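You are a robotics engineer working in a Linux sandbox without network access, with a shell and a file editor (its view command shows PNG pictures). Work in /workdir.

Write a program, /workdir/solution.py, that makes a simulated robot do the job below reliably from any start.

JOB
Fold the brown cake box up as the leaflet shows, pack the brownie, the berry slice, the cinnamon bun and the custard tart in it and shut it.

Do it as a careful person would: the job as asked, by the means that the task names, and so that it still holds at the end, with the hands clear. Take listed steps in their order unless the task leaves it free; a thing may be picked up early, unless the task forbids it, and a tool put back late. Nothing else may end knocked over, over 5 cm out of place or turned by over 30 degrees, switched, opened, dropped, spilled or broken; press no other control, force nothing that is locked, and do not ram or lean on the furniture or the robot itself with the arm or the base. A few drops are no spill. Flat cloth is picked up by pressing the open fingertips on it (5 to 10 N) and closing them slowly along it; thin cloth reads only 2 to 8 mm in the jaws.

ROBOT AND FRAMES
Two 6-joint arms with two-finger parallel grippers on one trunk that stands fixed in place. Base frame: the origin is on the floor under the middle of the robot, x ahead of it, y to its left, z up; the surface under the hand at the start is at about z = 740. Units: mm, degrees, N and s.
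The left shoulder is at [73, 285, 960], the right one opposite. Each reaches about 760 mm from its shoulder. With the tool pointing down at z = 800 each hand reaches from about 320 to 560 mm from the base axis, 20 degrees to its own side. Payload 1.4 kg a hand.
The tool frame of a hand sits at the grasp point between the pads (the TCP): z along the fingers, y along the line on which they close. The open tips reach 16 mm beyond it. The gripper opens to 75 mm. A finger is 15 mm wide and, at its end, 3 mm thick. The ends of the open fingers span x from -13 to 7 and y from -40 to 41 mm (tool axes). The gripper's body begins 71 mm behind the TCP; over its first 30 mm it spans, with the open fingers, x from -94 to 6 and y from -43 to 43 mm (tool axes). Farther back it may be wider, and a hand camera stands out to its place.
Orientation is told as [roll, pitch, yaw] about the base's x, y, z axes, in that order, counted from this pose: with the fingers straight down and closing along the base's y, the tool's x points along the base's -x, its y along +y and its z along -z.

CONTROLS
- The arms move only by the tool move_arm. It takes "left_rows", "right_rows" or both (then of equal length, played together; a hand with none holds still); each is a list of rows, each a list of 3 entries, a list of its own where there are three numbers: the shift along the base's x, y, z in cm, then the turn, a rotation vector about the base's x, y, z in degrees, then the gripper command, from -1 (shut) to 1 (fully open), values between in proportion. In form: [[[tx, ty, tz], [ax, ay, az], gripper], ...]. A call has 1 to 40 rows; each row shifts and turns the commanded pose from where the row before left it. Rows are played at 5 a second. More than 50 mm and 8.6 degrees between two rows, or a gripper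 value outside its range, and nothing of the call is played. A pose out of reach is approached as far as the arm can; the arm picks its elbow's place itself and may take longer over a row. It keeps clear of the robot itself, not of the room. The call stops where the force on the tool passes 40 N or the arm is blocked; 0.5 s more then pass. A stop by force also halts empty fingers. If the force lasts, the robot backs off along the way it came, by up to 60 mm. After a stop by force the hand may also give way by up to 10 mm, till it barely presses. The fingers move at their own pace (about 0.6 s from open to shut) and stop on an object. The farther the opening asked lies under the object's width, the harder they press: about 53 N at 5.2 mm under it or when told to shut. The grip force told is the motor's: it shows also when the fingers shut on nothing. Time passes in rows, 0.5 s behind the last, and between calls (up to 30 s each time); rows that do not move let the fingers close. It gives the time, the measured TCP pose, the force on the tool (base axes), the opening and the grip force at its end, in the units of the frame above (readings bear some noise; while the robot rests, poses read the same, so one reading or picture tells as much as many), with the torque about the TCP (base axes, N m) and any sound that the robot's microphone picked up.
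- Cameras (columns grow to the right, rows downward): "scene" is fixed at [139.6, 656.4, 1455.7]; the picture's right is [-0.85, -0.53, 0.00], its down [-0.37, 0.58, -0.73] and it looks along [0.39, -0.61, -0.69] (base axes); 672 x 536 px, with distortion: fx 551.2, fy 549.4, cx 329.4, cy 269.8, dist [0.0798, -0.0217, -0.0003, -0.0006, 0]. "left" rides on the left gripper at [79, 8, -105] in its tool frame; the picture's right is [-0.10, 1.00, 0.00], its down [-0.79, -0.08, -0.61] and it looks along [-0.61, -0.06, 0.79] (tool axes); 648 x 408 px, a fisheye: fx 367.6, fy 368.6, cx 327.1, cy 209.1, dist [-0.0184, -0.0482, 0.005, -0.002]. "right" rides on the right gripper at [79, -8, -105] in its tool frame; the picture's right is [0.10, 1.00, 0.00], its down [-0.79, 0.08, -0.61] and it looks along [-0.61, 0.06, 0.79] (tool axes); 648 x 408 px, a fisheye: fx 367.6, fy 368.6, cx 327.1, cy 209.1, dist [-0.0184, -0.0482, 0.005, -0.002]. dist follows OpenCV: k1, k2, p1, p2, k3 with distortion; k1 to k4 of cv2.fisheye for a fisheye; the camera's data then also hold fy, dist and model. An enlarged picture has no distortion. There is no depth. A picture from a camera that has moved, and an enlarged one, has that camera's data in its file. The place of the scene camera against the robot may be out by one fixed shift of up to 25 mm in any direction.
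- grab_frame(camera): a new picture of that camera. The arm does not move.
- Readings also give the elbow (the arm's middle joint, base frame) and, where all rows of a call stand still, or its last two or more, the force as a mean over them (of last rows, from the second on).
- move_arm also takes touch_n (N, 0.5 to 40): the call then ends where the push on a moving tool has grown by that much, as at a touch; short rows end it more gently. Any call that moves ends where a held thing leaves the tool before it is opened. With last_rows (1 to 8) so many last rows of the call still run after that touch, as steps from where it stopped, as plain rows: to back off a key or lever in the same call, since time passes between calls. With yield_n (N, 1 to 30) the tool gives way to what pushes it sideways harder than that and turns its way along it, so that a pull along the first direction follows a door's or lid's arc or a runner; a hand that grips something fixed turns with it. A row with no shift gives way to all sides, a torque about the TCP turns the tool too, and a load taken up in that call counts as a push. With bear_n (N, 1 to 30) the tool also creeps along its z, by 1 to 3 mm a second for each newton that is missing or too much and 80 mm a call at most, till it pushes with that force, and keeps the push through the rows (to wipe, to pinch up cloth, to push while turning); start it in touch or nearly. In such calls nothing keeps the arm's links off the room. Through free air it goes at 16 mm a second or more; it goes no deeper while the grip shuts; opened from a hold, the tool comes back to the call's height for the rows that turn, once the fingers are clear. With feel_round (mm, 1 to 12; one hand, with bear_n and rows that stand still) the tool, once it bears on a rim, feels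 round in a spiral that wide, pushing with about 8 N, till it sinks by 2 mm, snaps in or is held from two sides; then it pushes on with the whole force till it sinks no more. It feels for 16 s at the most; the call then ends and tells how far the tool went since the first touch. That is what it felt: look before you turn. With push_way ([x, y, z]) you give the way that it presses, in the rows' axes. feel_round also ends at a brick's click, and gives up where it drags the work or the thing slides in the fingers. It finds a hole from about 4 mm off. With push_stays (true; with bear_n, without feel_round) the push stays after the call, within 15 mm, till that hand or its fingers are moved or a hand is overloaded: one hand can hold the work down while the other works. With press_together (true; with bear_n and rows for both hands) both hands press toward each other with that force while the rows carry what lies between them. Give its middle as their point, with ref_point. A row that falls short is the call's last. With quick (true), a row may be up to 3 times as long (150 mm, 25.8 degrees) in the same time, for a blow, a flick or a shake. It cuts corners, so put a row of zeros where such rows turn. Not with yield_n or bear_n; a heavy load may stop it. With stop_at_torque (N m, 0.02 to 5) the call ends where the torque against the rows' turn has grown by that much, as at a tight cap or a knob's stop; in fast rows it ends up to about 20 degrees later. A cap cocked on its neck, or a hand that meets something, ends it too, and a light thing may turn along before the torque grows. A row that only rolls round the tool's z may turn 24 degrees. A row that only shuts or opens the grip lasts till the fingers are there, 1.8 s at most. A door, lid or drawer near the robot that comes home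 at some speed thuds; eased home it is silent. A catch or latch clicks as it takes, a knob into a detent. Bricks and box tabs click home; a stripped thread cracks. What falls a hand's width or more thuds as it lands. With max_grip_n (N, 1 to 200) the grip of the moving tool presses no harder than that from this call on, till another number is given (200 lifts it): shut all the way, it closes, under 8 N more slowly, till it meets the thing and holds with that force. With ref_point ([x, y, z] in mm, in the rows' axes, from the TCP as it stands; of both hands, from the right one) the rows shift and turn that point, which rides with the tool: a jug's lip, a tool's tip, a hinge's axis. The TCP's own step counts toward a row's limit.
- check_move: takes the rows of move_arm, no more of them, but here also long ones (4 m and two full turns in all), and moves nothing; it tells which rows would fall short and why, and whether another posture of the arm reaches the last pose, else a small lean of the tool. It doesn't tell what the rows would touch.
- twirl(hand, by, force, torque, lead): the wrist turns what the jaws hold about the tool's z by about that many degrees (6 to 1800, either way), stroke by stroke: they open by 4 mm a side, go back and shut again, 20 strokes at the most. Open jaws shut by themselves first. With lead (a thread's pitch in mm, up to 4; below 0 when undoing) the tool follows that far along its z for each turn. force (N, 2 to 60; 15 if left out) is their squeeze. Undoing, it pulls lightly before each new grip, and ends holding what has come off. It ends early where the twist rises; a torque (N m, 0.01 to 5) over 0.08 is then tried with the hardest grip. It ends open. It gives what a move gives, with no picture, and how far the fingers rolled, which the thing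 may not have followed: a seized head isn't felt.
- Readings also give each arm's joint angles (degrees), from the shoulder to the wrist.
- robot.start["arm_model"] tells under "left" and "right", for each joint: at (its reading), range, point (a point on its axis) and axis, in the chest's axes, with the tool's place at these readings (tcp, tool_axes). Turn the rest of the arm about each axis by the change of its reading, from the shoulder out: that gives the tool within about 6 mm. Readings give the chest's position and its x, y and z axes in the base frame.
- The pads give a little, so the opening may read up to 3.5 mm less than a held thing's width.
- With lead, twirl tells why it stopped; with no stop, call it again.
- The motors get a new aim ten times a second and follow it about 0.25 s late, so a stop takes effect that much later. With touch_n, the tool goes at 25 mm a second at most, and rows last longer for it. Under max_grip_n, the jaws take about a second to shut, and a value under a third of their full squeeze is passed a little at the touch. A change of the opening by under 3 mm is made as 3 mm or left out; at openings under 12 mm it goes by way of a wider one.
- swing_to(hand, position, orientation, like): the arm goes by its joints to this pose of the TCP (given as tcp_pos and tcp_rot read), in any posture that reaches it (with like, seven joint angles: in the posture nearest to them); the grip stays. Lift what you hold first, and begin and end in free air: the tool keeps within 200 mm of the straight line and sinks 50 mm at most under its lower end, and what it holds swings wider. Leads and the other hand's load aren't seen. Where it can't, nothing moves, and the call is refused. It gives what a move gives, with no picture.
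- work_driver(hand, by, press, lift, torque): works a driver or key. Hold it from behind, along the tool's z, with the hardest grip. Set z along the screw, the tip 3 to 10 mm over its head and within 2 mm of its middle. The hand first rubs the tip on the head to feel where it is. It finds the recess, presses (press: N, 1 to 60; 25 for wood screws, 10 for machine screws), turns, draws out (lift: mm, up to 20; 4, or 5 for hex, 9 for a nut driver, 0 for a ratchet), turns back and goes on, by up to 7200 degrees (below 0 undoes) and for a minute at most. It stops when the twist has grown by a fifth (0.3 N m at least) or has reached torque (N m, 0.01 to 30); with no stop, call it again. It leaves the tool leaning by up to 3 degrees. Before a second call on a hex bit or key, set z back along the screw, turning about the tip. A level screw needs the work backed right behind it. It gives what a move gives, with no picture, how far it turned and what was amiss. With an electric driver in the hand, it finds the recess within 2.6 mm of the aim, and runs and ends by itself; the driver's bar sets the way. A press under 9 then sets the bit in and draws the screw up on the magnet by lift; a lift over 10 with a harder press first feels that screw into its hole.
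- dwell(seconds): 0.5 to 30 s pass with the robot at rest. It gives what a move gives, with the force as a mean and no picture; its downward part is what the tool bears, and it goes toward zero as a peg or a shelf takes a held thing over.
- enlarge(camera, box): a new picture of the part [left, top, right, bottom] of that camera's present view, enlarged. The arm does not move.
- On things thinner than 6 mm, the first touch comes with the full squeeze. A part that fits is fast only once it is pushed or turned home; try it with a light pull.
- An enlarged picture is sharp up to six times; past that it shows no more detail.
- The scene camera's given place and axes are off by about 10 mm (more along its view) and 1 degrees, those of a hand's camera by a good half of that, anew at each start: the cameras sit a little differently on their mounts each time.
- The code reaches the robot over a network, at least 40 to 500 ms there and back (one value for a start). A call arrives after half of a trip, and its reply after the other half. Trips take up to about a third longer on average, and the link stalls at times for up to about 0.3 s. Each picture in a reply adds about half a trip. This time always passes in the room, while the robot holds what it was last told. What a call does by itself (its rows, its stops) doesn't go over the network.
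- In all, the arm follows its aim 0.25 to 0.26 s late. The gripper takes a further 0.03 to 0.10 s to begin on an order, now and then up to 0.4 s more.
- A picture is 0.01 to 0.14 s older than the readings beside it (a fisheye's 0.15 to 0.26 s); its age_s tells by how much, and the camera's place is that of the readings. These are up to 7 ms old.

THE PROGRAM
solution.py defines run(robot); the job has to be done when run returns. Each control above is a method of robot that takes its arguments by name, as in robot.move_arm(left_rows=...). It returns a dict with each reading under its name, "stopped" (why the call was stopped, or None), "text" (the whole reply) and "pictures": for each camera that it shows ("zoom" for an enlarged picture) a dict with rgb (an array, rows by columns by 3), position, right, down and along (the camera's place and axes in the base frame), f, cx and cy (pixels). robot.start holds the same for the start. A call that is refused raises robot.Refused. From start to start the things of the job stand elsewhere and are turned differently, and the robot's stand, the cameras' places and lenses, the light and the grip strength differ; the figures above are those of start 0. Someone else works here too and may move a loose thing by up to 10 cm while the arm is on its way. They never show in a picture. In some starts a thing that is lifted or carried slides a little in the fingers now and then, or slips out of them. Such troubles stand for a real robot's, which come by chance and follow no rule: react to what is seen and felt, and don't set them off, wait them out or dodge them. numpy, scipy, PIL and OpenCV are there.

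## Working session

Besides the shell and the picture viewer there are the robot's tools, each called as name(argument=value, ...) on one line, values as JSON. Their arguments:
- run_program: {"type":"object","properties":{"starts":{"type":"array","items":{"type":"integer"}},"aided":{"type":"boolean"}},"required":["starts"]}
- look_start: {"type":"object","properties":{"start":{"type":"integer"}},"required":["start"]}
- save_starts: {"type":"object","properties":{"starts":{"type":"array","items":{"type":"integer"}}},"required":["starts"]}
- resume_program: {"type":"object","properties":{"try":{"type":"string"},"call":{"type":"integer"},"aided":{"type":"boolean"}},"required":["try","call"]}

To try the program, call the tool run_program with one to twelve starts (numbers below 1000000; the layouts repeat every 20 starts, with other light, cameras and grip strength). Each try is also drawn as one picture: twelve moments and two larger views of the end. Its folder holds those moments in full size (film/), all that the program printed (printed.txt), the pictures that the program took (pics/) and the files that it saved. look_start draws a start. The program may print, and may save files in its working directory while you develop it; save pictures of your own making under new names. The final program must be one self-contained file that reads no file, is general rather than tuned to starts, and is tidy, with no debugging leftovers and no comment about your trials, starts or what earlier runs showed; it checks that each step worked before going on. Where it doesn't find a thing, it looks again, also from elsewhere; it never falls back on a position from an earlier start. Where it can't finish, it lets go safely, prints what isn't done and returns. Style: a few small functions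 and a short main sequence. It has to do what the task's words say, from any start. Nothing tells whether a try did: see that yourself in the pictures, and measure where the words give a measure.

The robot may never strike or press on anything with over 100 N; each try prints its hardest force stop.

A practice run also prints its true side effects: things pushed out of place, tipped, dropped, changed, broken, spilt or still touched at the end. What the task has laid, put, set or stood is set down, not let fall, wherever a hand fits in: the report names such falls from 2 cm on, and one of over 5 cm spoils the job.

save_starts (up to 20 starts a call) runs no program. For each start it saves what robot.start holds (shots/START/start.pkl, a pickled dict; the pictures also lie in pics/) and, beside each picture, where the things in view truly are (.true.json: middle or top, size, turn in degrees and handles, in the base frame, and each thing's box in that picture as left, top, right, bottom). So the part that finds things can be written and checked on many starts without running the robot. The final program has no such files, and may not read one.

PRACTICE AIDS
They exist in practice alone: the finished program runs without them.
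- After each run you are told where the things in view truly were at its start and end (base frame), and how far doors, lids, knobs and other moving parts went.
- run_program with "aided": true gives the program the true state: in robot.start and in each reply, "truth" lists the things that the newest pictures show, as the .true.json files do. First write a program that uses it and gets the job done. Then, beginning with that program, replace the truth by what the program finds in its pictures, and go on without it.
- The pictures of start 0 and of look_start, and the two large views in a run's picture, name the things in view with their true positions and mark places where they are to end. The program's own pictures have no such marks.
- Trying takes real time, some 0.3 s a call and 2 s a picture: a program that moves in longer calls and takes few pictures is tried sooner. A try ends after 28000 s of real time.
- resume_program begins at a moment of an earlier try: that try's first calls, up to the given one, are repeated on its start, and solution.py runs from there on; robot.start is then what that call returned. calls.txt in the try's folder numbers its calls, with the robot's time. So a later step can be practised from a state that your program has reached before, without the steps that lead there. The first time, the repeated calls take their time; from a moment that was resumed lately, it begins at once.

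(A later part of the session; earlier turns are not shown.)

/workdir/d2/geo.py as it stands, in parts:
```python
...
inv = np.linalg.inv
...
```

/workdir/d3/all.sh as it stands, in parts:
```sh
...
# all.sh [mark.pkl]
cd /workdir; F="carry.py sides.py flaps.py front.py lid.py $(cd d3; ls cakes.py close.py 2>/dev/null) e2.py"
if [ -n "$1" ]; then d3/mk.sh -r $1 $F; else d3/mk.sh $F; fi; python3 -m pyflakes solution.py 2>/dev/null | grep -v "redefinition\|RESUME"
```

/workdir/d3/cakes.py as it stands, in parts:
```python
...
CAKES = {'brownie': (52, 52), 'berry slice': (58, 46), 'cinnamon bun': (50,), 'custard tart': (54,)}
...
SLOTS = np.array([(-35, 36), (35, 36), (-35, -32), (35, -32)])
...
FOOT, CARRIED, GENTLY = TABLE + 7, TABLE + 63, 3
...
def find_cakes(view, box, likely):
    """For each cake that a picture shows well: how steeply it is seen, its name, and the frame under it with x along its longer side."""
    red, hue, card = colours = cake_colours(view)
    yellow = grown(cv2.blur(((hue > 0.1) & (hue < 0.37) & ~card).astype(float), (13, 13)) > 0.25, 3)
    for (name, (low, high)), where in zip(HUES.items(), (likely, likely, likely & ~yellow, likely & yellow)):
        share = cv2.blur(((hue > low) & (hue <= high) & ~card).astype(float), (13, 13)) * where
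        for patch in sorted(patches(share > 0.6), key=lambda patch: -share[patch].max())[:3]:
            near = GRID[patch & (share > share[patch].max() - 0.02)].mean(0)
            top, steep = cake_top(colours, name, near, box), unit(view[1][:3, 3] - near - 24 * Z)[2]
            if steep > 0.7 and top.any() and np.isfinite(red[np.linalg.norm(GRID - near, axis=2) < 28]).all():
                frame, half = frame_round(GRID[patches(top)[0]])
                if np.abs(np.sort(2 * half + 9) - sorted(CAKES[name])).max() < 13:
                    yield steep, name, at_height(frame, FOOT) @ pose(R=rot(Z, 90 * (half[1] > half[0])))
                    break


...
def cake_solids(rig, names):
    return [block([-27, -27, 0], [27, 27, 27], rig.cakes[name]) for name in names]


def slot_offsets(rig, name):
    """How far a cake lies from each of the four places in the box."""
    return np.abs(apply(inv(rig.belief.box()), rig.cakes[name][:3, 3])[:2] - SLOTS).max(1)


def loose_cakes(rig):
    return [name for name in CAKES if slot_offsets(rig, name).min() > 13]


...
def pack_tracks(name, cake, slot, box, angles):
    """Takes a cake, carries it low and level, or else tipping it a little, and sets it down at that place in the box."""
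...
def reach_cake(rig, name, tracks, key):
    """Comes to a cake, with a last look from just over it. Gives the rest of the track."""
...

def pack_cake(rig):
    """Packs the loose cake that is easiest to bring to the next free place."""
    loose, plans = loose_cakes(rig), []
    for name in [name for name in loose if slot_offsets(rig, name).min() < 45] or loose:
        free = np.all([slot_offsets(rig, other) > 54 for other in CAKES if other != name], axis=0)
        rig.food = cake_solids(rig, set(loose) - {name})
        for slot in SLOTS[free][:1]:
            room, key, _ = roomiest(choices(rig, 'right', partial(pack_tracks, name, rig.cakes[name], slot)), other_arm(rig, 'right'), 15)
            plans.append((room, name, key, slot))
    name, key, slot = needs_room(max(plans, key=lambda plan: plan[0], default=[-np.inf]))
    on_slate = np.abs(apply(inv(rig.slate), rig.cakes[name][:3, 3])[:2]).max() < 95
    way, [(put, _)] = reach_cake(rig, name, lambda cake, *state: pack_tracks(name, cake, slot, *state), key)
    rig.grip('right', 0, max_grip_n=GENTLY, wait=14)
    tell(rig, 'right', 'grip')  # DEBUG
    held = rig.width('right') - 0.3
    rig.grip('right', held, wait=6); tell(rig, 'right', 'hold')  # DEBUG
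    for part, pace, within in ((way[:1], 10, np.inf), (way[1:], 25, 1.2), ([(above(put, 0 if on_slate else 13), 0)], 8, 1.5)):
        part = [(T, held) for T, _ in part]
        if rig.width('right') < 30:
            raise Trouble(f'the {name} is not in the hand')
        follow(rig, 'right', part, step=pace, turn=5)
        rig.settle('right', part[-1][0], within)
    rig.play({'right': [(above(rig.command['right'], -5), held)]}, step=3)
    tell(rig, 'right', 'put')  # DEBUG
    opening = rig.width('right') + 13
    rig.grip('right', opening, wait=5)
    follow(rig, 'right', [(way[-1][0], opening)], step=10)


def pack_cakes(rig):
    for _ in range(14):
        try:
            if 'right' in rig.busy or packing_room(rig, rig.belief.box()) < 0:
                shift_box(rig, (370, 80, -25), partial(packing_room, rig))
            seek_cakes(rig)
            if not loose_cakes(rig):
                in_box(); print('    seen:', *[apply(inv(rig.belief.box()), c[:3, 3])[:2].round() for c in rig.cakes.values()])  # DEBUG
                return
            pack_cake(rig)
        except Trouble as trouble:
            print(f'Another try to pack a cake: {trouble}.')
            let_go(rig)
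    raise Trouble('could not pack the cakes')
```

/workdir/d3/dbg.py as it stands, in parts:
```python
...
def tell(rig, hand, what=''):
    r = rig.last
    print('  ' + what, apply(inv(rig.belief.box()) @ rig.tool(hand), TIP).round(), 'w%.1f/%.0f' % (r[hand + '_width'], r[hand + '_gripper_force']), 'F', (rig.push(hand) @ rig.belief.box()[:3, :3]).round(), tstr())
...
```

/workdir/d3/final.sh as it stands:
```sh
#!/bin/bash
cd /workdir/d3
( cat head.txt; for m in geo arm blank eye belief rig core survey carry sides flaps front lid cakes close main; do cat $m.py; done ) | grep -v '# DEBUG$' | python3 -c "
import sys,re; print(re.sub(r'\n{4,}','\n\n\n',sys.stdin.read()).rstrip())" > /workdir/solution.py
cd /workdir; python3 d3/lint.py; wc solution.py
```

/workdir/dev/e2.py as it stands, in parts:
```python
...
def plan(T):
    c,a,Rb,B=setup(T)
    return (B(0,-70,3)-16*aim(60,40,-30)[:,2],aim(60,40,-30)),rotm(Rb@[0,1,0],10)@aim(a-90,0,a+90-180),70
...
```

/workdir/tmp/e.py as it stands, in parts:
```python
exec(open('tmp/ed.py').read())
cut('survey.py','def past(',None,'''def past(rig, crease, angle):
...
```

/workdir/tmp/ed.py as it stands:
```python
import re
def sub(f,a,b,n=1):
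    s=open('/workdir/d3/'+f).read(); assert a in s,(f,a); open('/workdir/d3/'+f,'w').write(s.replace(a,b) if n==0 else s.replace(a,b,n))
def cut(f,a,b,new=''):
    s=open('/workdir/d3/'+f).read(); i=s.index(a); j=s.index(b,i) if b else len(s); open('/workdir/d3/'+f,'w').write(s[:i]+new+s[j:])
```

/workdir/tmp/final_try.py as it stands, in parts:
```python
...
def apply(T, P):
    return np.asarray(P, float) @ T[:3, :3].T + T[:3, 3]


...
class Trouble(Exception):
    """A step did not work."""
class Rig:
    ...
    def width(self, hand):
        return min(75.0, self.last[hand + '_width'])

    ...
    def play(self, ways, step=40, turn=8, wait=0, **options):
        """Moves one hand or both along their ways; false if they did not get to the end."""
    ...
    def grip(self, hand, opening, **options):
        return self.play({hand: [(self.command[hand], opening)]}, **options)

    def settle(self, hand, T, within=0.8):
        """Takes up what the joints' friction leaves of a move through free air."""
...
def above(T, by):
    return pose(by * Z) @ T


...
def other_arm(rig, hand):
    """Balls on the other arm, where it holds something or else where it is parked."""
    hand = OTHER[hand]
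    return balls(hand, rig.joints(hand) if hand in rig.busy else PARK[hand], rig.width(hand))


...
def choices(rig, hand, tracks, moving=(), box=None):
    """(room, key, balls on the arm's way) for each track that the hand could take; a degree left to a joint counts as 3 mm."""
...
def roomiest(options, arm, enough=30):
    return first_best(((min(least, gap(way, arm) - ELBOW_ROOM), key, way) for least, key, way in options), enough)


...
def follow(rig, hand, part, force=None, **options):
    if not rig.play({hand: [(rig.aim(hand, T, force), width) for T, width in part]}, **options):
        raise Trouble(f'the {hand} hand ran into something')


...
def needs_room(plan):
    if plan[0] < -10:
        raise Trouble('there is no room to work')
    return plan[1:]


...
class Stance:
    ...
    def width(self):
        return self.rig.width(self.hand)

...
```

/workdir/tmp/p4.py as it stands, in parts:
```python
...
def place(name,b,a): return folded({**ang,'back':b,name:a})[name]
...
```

```bash
cd /workdir && cp tmp/cakes_before_exp.py d3/cakes.py && python3 - <<'EOF'
exec(open('tmp/ed.py').read())
cut('cakes.py',"def pack_cake(rig):","def pack_cakes",'''def hold_gently(rig):
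    """Shuts the fingers softly on a cake. Gives the opening at which they stay, so that they cannot bite deeper."""
    rig.grip('right', 0, max_grip_n=GENTLY, wait=14)
    tell(rig, 'right', 'grip')  # DEBUG
    if rig.width('right') < 30:
        raise Trouble('the cake is not in the hand')
    return rig.width('right') - 0.3


def move_cake(rig, way, put):
    """Lifts the cake that lies between the fingers, carries it along these poses and sets it down."""
    opening = hold_gently(rig)
    for poses, pace, within in ((way[:1], 10, np.inf), (way[1:], 25, 1.2), ([above(put, 9)], 8, 1.5)):
        if rig.last['right_gripper_force'] < 0.8:
            opening = hold_gently(rig)
        follow(rig, 'right', [(T, opening) for T in poses], step=pace, turn=5)
        rig.settle('right', poses[-1], within)
    rig.play({'right': [(above(rig.command['right'], -7), opening)]}, step=3)
    tell(rig, 'right', 'put')  # DEBUG
    rig.grip('right', opening + 13, wait=5)
    follow(rig, 'right', [(way[-1], opening + 13)], step=10)


def pack_cake(rig):
    """Packs the loose cake that is easiest to bring to the next free place."""
    loose, plans = loose_cakes(rig), []
    for name in [name for name in loose if slot_offsets(rig, name).min() < 45] or loose:
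        free = np.all([slot_offsets(rig, other) > 54 for other in CAKES if other != name], axis=0)
        rig.food = cake_solids(rig, set(loose) - {name})
        for slot in SLOTS[free][:1]:
            room, key, _ = roomiest(choices(rig, 'right', partial(pack_tracks, name, rig.cakes[name], slot)), other_arm(rig, 'right'), 15)
            plans.append((room, name, key, slot))
    name, key, slot = needs_room(max(plans, key=lambda plan: plan[0], default=[-np.inf]))
    on_slate = np.abs(apply(inv(rig.slate), rig.cakes[name][:3, 3])[:2]).max() < 95
    way, [(put, _)] = reach_cake(rig, name, lambda cake, *state: pack_tracks(name, cake, slot, *state), key)
    move_cake(rig, [T for T, _ in way], put if on_slate else above(put, 7))


''')
sub('cakes.py',"np.sort(2 * half + 9)","np.sort(2 * half + 17 - 4 * len(CAKES[name]))")
EOF
grep -n "Another\|  ! " runs/092_*/trace.txt | grep -v start120 | cut -c10-200; cat d3/sides.py d3/flaps.py
```

```text
start122/trace.txt:65:  ! 668 ['heard: click, click']
start128/trace.txt:73:  ! 802 ['heard: click, click']
start134/trace.txt:70:  ! 827 ['heard: click, click']
start134/trace.txt:111:Another try to pack a cake: the berry slice is not where it was.
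start137/trace.txt:37:  ! 443 ['stopped in row 2: the force at 40 N']
start137/trace.txt:38:Another try to raise the left side wall: the left hand ran into something.
start137/trace.txt:85:  ! 900 ['heard: click, click']
start139/trace.txt:30:  ! 342 ['stopped in row 2: the force at 40 N']
start139/trace.txt:31:Another try to raise the left side wall: the left hand ran into something.
start139/trace.txt:34:  ! 363 ['stopped in row 2: the force at 40 N']
start139/trace.txt:35:Another try to raise the left side wall: the left hand ran into something.
start139/trace.txt:75:  ! 733 ['heard: click, click']
start139/trace.txt:121:Another try to pack a cake: the brownie is not where it was.
start146/trace.txt:12:  ! 150 ['stopped in row 1: the force at 40 N']
start146/trace.txt:13:Another try to raise the right side wall: the left hand ran into something.
start146/trace.txt:82:  ! 835 ['heard: click, click']
start147/trace.txt:12:  ! 148 ['stopped in row 1: the force at 42 N']
start147/trace.txt:13:Another try to raise the right side wall: the left hand ran into something.
start147/trace.txt:34:  ! 333 ['stopped in row 2: the force at 48 N']
start147/trace.txt:35:Another try to raise the left side wall: the left hand ran into something.
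start147/trace.txt:83:  ! 809 ['heard: click, click']
start152/trace.txt:10:  ! 118 ['stopped in row 2: the force at 40 N']
start152/trace.txt:11:Another try to raise the right side wall: the left hand ran into something.
start152/trace.txt:103:  ! 1005 ['heard: click, click']
start153/trace.txt:64:  ! 671 ['heard: click, click']
start153/trace.txt:85:  ! 851 ["left hand out of reach: row 1 (row 1: the arm can't take that pose from this posture; short by 0.0 mm and 3.0 degrees)"]
start153/trace.txt:100:  ! 972 ["right hand out of reach: row 9 (row 9: the arm would meet the robot's body; short by 5.0 mm and 0.0 degrees)"]


# ---------------------------------------------------------------- the side walls

BITE = [[(-30, 85, 75, 0)], [(-18, 3, 75, -2), (-18, 3, 55, 42), (-55, 3, 75, 0), (-55, 3, 30, 42)]]


def side_tracks(rig, s):
    return stances(rig, 'left', ('side', s), (0, -35, 35), (10, 20, 0), BITE)


def behind(angle, r, off=4):
    """The point, in a crease's frame, that lies off the middle of a wall at that angle, on its outer side."""
    c, s = np.cos(np.radians(angle)), np.sin(np.radians(angle))
    return r * c + off * s, 1.5 + r * s - off * c


def nip(hand, width, tilts, push, grip):
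    """A small step in which the hand closes and tilts about its inner fingertip, which keeps bearing on the floor."""
    opening, at = max(width, hand.width() - 6), hand.tip(-1, 6)
    hand.go(*[hand.stop(*at, (hand.width() + opening) / 2 + 6, tilt, force=(-push / 5, -push), opening=opening) for tilt in tilts], max_grip_n=grip)
    TRACE.append('%.0f' % tang(hand.crease))  # DEBUG


def bend(hand, inside, push, steep):
    """Takes the wall by its edge, then, once it can be closed on, by its outer face."""
    for tilts in (range(0, 19, 3), (21, 24, 27), (31, 34), (37, 40), *[(40,)] * 3)[:7 if steep else 3]:
        if hand.width() > 1.1 * inside:
            nip(hand, inside, tilts, push, 12)
    reach, start = -hand.tip()[0], hand.tilt()
    if steep and hand.width() < 1.1 * inside + 12 and reach > 25:
        for angle in (116, 124, 131, 138):
            x, z = np.subtract(behind(angle, 0.66 * reach, 1.5), (-reach, 4))
            if np.hypot(x, z) < hand.width() - 2:
                tilt = np.degrees(np.arctan2(z, x))
                nip(hand, np.hypot(x, z), np.linspace(start, tilt, int(abs(tilt - start) / 3) + 2)[1:], push, 28)
                start = tilt


def bite(rig, s, attempt):
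    """One fingertip holds the floor down; the other pad takes a side wall, and the hand tilts and closes."""
    belief, name, tracks = rig.belief, ('side', s), side_tracks(rig, s)
    make_room(rig, [tracks], family(name))
    key = choose(rig, 'left', tracks, family(name))
    approach(rig, 'left', tracks, key)
    hand, angle = Stance(rig, 'left', belief.box(), name, *key), belief.angles()[name]
    inside, push = min(55, 68 - 51 * np.cos(np.radians(angle - 4))), 22 if angle < 28 else 17
    level = (-2.3, -3.3, -1.3)[attempt % 3] if angle < 4 else 0
    T = hand.pose(37.5 - inside, 3 + 0.65 * level, 75, level, 0)
    follow(rig, 'left', [(above(T, 75), 75), (above(T, 8), 75)], step=15, max_grip_n=200)
    rig.settle('left', above(T, 8), 1.5)
    rig.go('left', T, step=4)
    press(rig, 'left', T, -push * Z, hand.corner(0 if angle < 4 else -1, 75), deepest=10)
    TRACE[:] = ['  bite %.0f:' % angle]  # DEBUG
    for _ in range(2 * (angle < 4)):  # lets the hand settle on both fingertips
        TRACE.append('(%.1f)' % hand.tilt())  # DEBUG
        hand.go(hand.stop(*hand.tip(0), 75, hand.tilt(), 0, (0, -push)))
        TRACE.append('(%.1f %.0fN)' % (hand.tilt(), hand.push()[1]))  # DEBUG
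    belief.expect(name, min(angle + 15, 85), 18)
    rig.grip('left', 60, max_grip_n=12, wait=3)
    bend(hand, inside, push, angle > 28)
    print(*TRACE)  # DEBUG
    at, tilt, widths = hand.tip(-1, 6), hand.tilt(), [*np.arange(hand.width(), 75, 8), 75, 75]
    hand.go(*[hand.stop(*at, width + 6, tilt, force=(0, -5), opening=lag) for width, lag in zip(widths[1:], widths)],
            hand.stop(at[0], 45, 81, tilt, opening=75), hand.stop(*BITE[0][0]), step=20, max_grip_n=200)


TRACE = []  # DEBUG


def crease_tracks(most, box, angles):
    """Pinches the far side wall and lays it well over the floor."""
    for lean, c in product((0, 15, -15, 30), (-1, 1)):
        turn = [(box @ folded({('side', 1): a})['side', 1] @ tool_pose([108, 0, 1.5], rot(Z, lean) @ -X, c * Y), 0) for a in np.linspace(97, most, 9)]
        T = turn[0][0]
        yield (lean, c), ([(back(T, 60), 75), (T, 75)], turn, turn[::-1], [(T, 40), (back(T, 60), 40)])


def crease_far_side(rig, attempt):
    tracks = partial(crease_tracks, 153)
    make_room(rig, [tracks], family(('side', 1)))
    roll_flap(rig, ('side', 1), tracks, 22)


def raise_sides(rig):
    until(rig, 'raise the right side wall', past(rig, ('side', 1), 66), partial(bite, rig, 1), 18)
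    until(rig, 'crease the right side wall', past(rig, ('side', 1), 86.5), partial(crease_far_side, rig))
    until(rig, 'raise the left side wall', past(rig, ('side', -1), 71), partial(bite, rig, -1), 18)


# ---------------------------------------------------------------- ears and wings

def flap_pose(name, r, z, lean, c):
    """The tool's pose on the flat blank, pointing along a flap's crease, r out from it and z inward of the card."""
    _, at, axis, _ = PANELS[name]
    way, station = (-name[1] * X, 120) if name[0] == 'ear' else (-Y, 282)
    out = np.cross(Z, axis)
    return tool_pose([*at, CARD / 2] - station * way + r * out + z * Z, rot(np.cross(way, out), lean) @ way, c * out)


def roll_tracks(name, mosts, box, angles):
    """Pinches a flap, turns it about its crease and back to where it will rest, and lets go."""
    carrier, radius = (('side', name[1]), 46) if name[0] == 'ear' else ('back', 32)
    for most, ahead, raised, lean, c in product(mosts, (12, 30), (0, 20, -15) if carrier == 'back' else (0, -8), (0, -20, 15, -35), (-1, 1)):
        def at(a, f=1):
            return box @ folded({**angles, carrier: angles[carrier] + raised * f, name: a})[name] @ flap_pose(name, radius + 2 * c, 0, lean, c)

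        now, rest = angles[name] + ahead, 0.6 * most - 6
        yield (most, ahead, raised, lean, c), (
            [(back(at(now, 0), 50), 62), (at(now, 0), 62)], [(at(a, min(1, i / 6)), 0) for i, a in enumerate(np.linspace(now, most, 13))],
            [(at(a, f), 0) for a, f in zip(np.linspace(most, rest, 7), np.linspace(1, 0, 7))], [(at(rest, 0), 28), (back(at(rest, 0), 50), 28)])


def fork_tracks(name, box, angles):
    """Straddles the lid, clear of the tuck, and sweeps a wing down on it, going on for the arms' give."""
    for lean, c in product((0, -25, 25), (-1, 1)):
        def at(r, inside, outside, out=0):
            return back(box @ folded(angles)['lid'] @ flap_pose(name, r + 6 * c, (inside - outside) / 2, lean, c), out), inside + outside

        yield (lean, c), ([at(12, 40, 28, 75), at(50, 34, 28, 45), at(50, 30, 28)], [at(18, 32, 28), at(-1, 34, 26), at(-19, 31, 16), at(-34, 22, 11)],
                          [at(-28, 44, 20), at(12, 48, 20), at(37, 48, 20), at(37, 48, 20, 45), at(12, 40, 28, 75)])


def reach_flap(rig, name, tracks):
    """Brings the open left hand to a flap; gives the rest of its track."""
    moving = family(wall_of(name))
    come, *rest = approach(rig, 'left', tracks, choose(rig, 'left', tracks, moving))
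    follow(rig, 'left', come, step=20)
    for crease in moving:
        rig.belief.loosen(crease, 12 if PANELS[crease][0] == name else {'back': 7, 'lid': 7, 'tuck': 4.5}.get(crease, 1.5))
    now = rig.belief.angles()[name]
    rig.belief.expect(name, (now + 95) / 2, abs(95 - now) / 4 + 6)
    return rest


def roll_flap(rig, name, tracks, force=0, rest=None):
    """Rolls a flap over, bearing down with that force. If it stays in the fingers, it should spring back to about that rest."""
    turn, unturn, leave = reach_flap(rig, name, tracks)
    pinch(rig, 'left')
    follow(rig, 'left', turn[:-3], -min(force, 10) * Z, step=12, turn=6)
    follow(rig, 'left', turn[-3:], -force * Z, step=12, turn=6)
    print('  rolled %.0f w%.1f' % (tang(name), rig.width('left')), rig.push('left').round())  # DEBUG
    if rest and rig.width('left') > 1.2:
        rig.belief.expect(name, rest, 7)
    follow(rig, 'left', unturn, step=12)
    rig.grip('left', leave[0][1], wait=2)
    follow(rig, 'left', leave, step=20)


def squeeze_flap(rig, name):
    sweep, leave = reach_flap(rig, name, partial(fork_tracks, name))
    follow(rig, 'left', sweep, step=8)
    pinch(rig, 'left', 30)
    print('  squeezed %.0f w%.1f' % (tang(name), rig.width('left')))  # DEBUG
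    if 3.8 < rig.width('left') < 10:
        rig.belief.expect(name, 97, 7)
    rig.grip('left', leave[0][1], max_grip_n=200, wait=2)
    follow(rig, 'left', leave, step=15)


def fold_ear(rig, name, attempt):
    tracks = partial(roll_tracks, name, (166,) if rig.belief.angles()[name] > 45 else (166, 120))
    make_room(rig, [tracks], family(wall_of(name)))
    roll_flap(rig, name, tracks, 10)


def fold_ears(rig):
    for name in product(['ear'], (-1, 1), (1, -1)):
        until(rig, 'fold an ear in', past(rig, name, 85), partial(fold_ear, rig, name), 7)
```

```bash
cd /workdir && d3/final.sh && python3 -m pyflakes solution.py; cat d3/head.txt; grep -n "DEBUG\|TRACE\|SPOIL\|tang\|truth" solution.py; cp solution.py tmp/final_v1.py
```

```text
unused globals: ['panel_shape']
Belief unused members: set()
Trouble unused members: set()
Rig unused members: set()
Stance unused members: set()
long lines: 3 max 170
 1874 12613 93284 solution.py
"""Folds the cake box from its flat blank as the leaflet shows, packs the four cakes in it and shuts it.

Every picture of a hand camera is fitted with a model of the blank. That keeps up a belief about the box's place, its
crease angles and the arms' own errors. Each step is planned on that belief, looked at afterwards, and repeated till done.
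Units: mm, degrees, N. In the box's frame x points to the right side wall, y to the lid and z up.
"""
999:    """The frame and the half sizes of the smallest rectangle round points on the table."""
python3.13: No module named pyflakes
```

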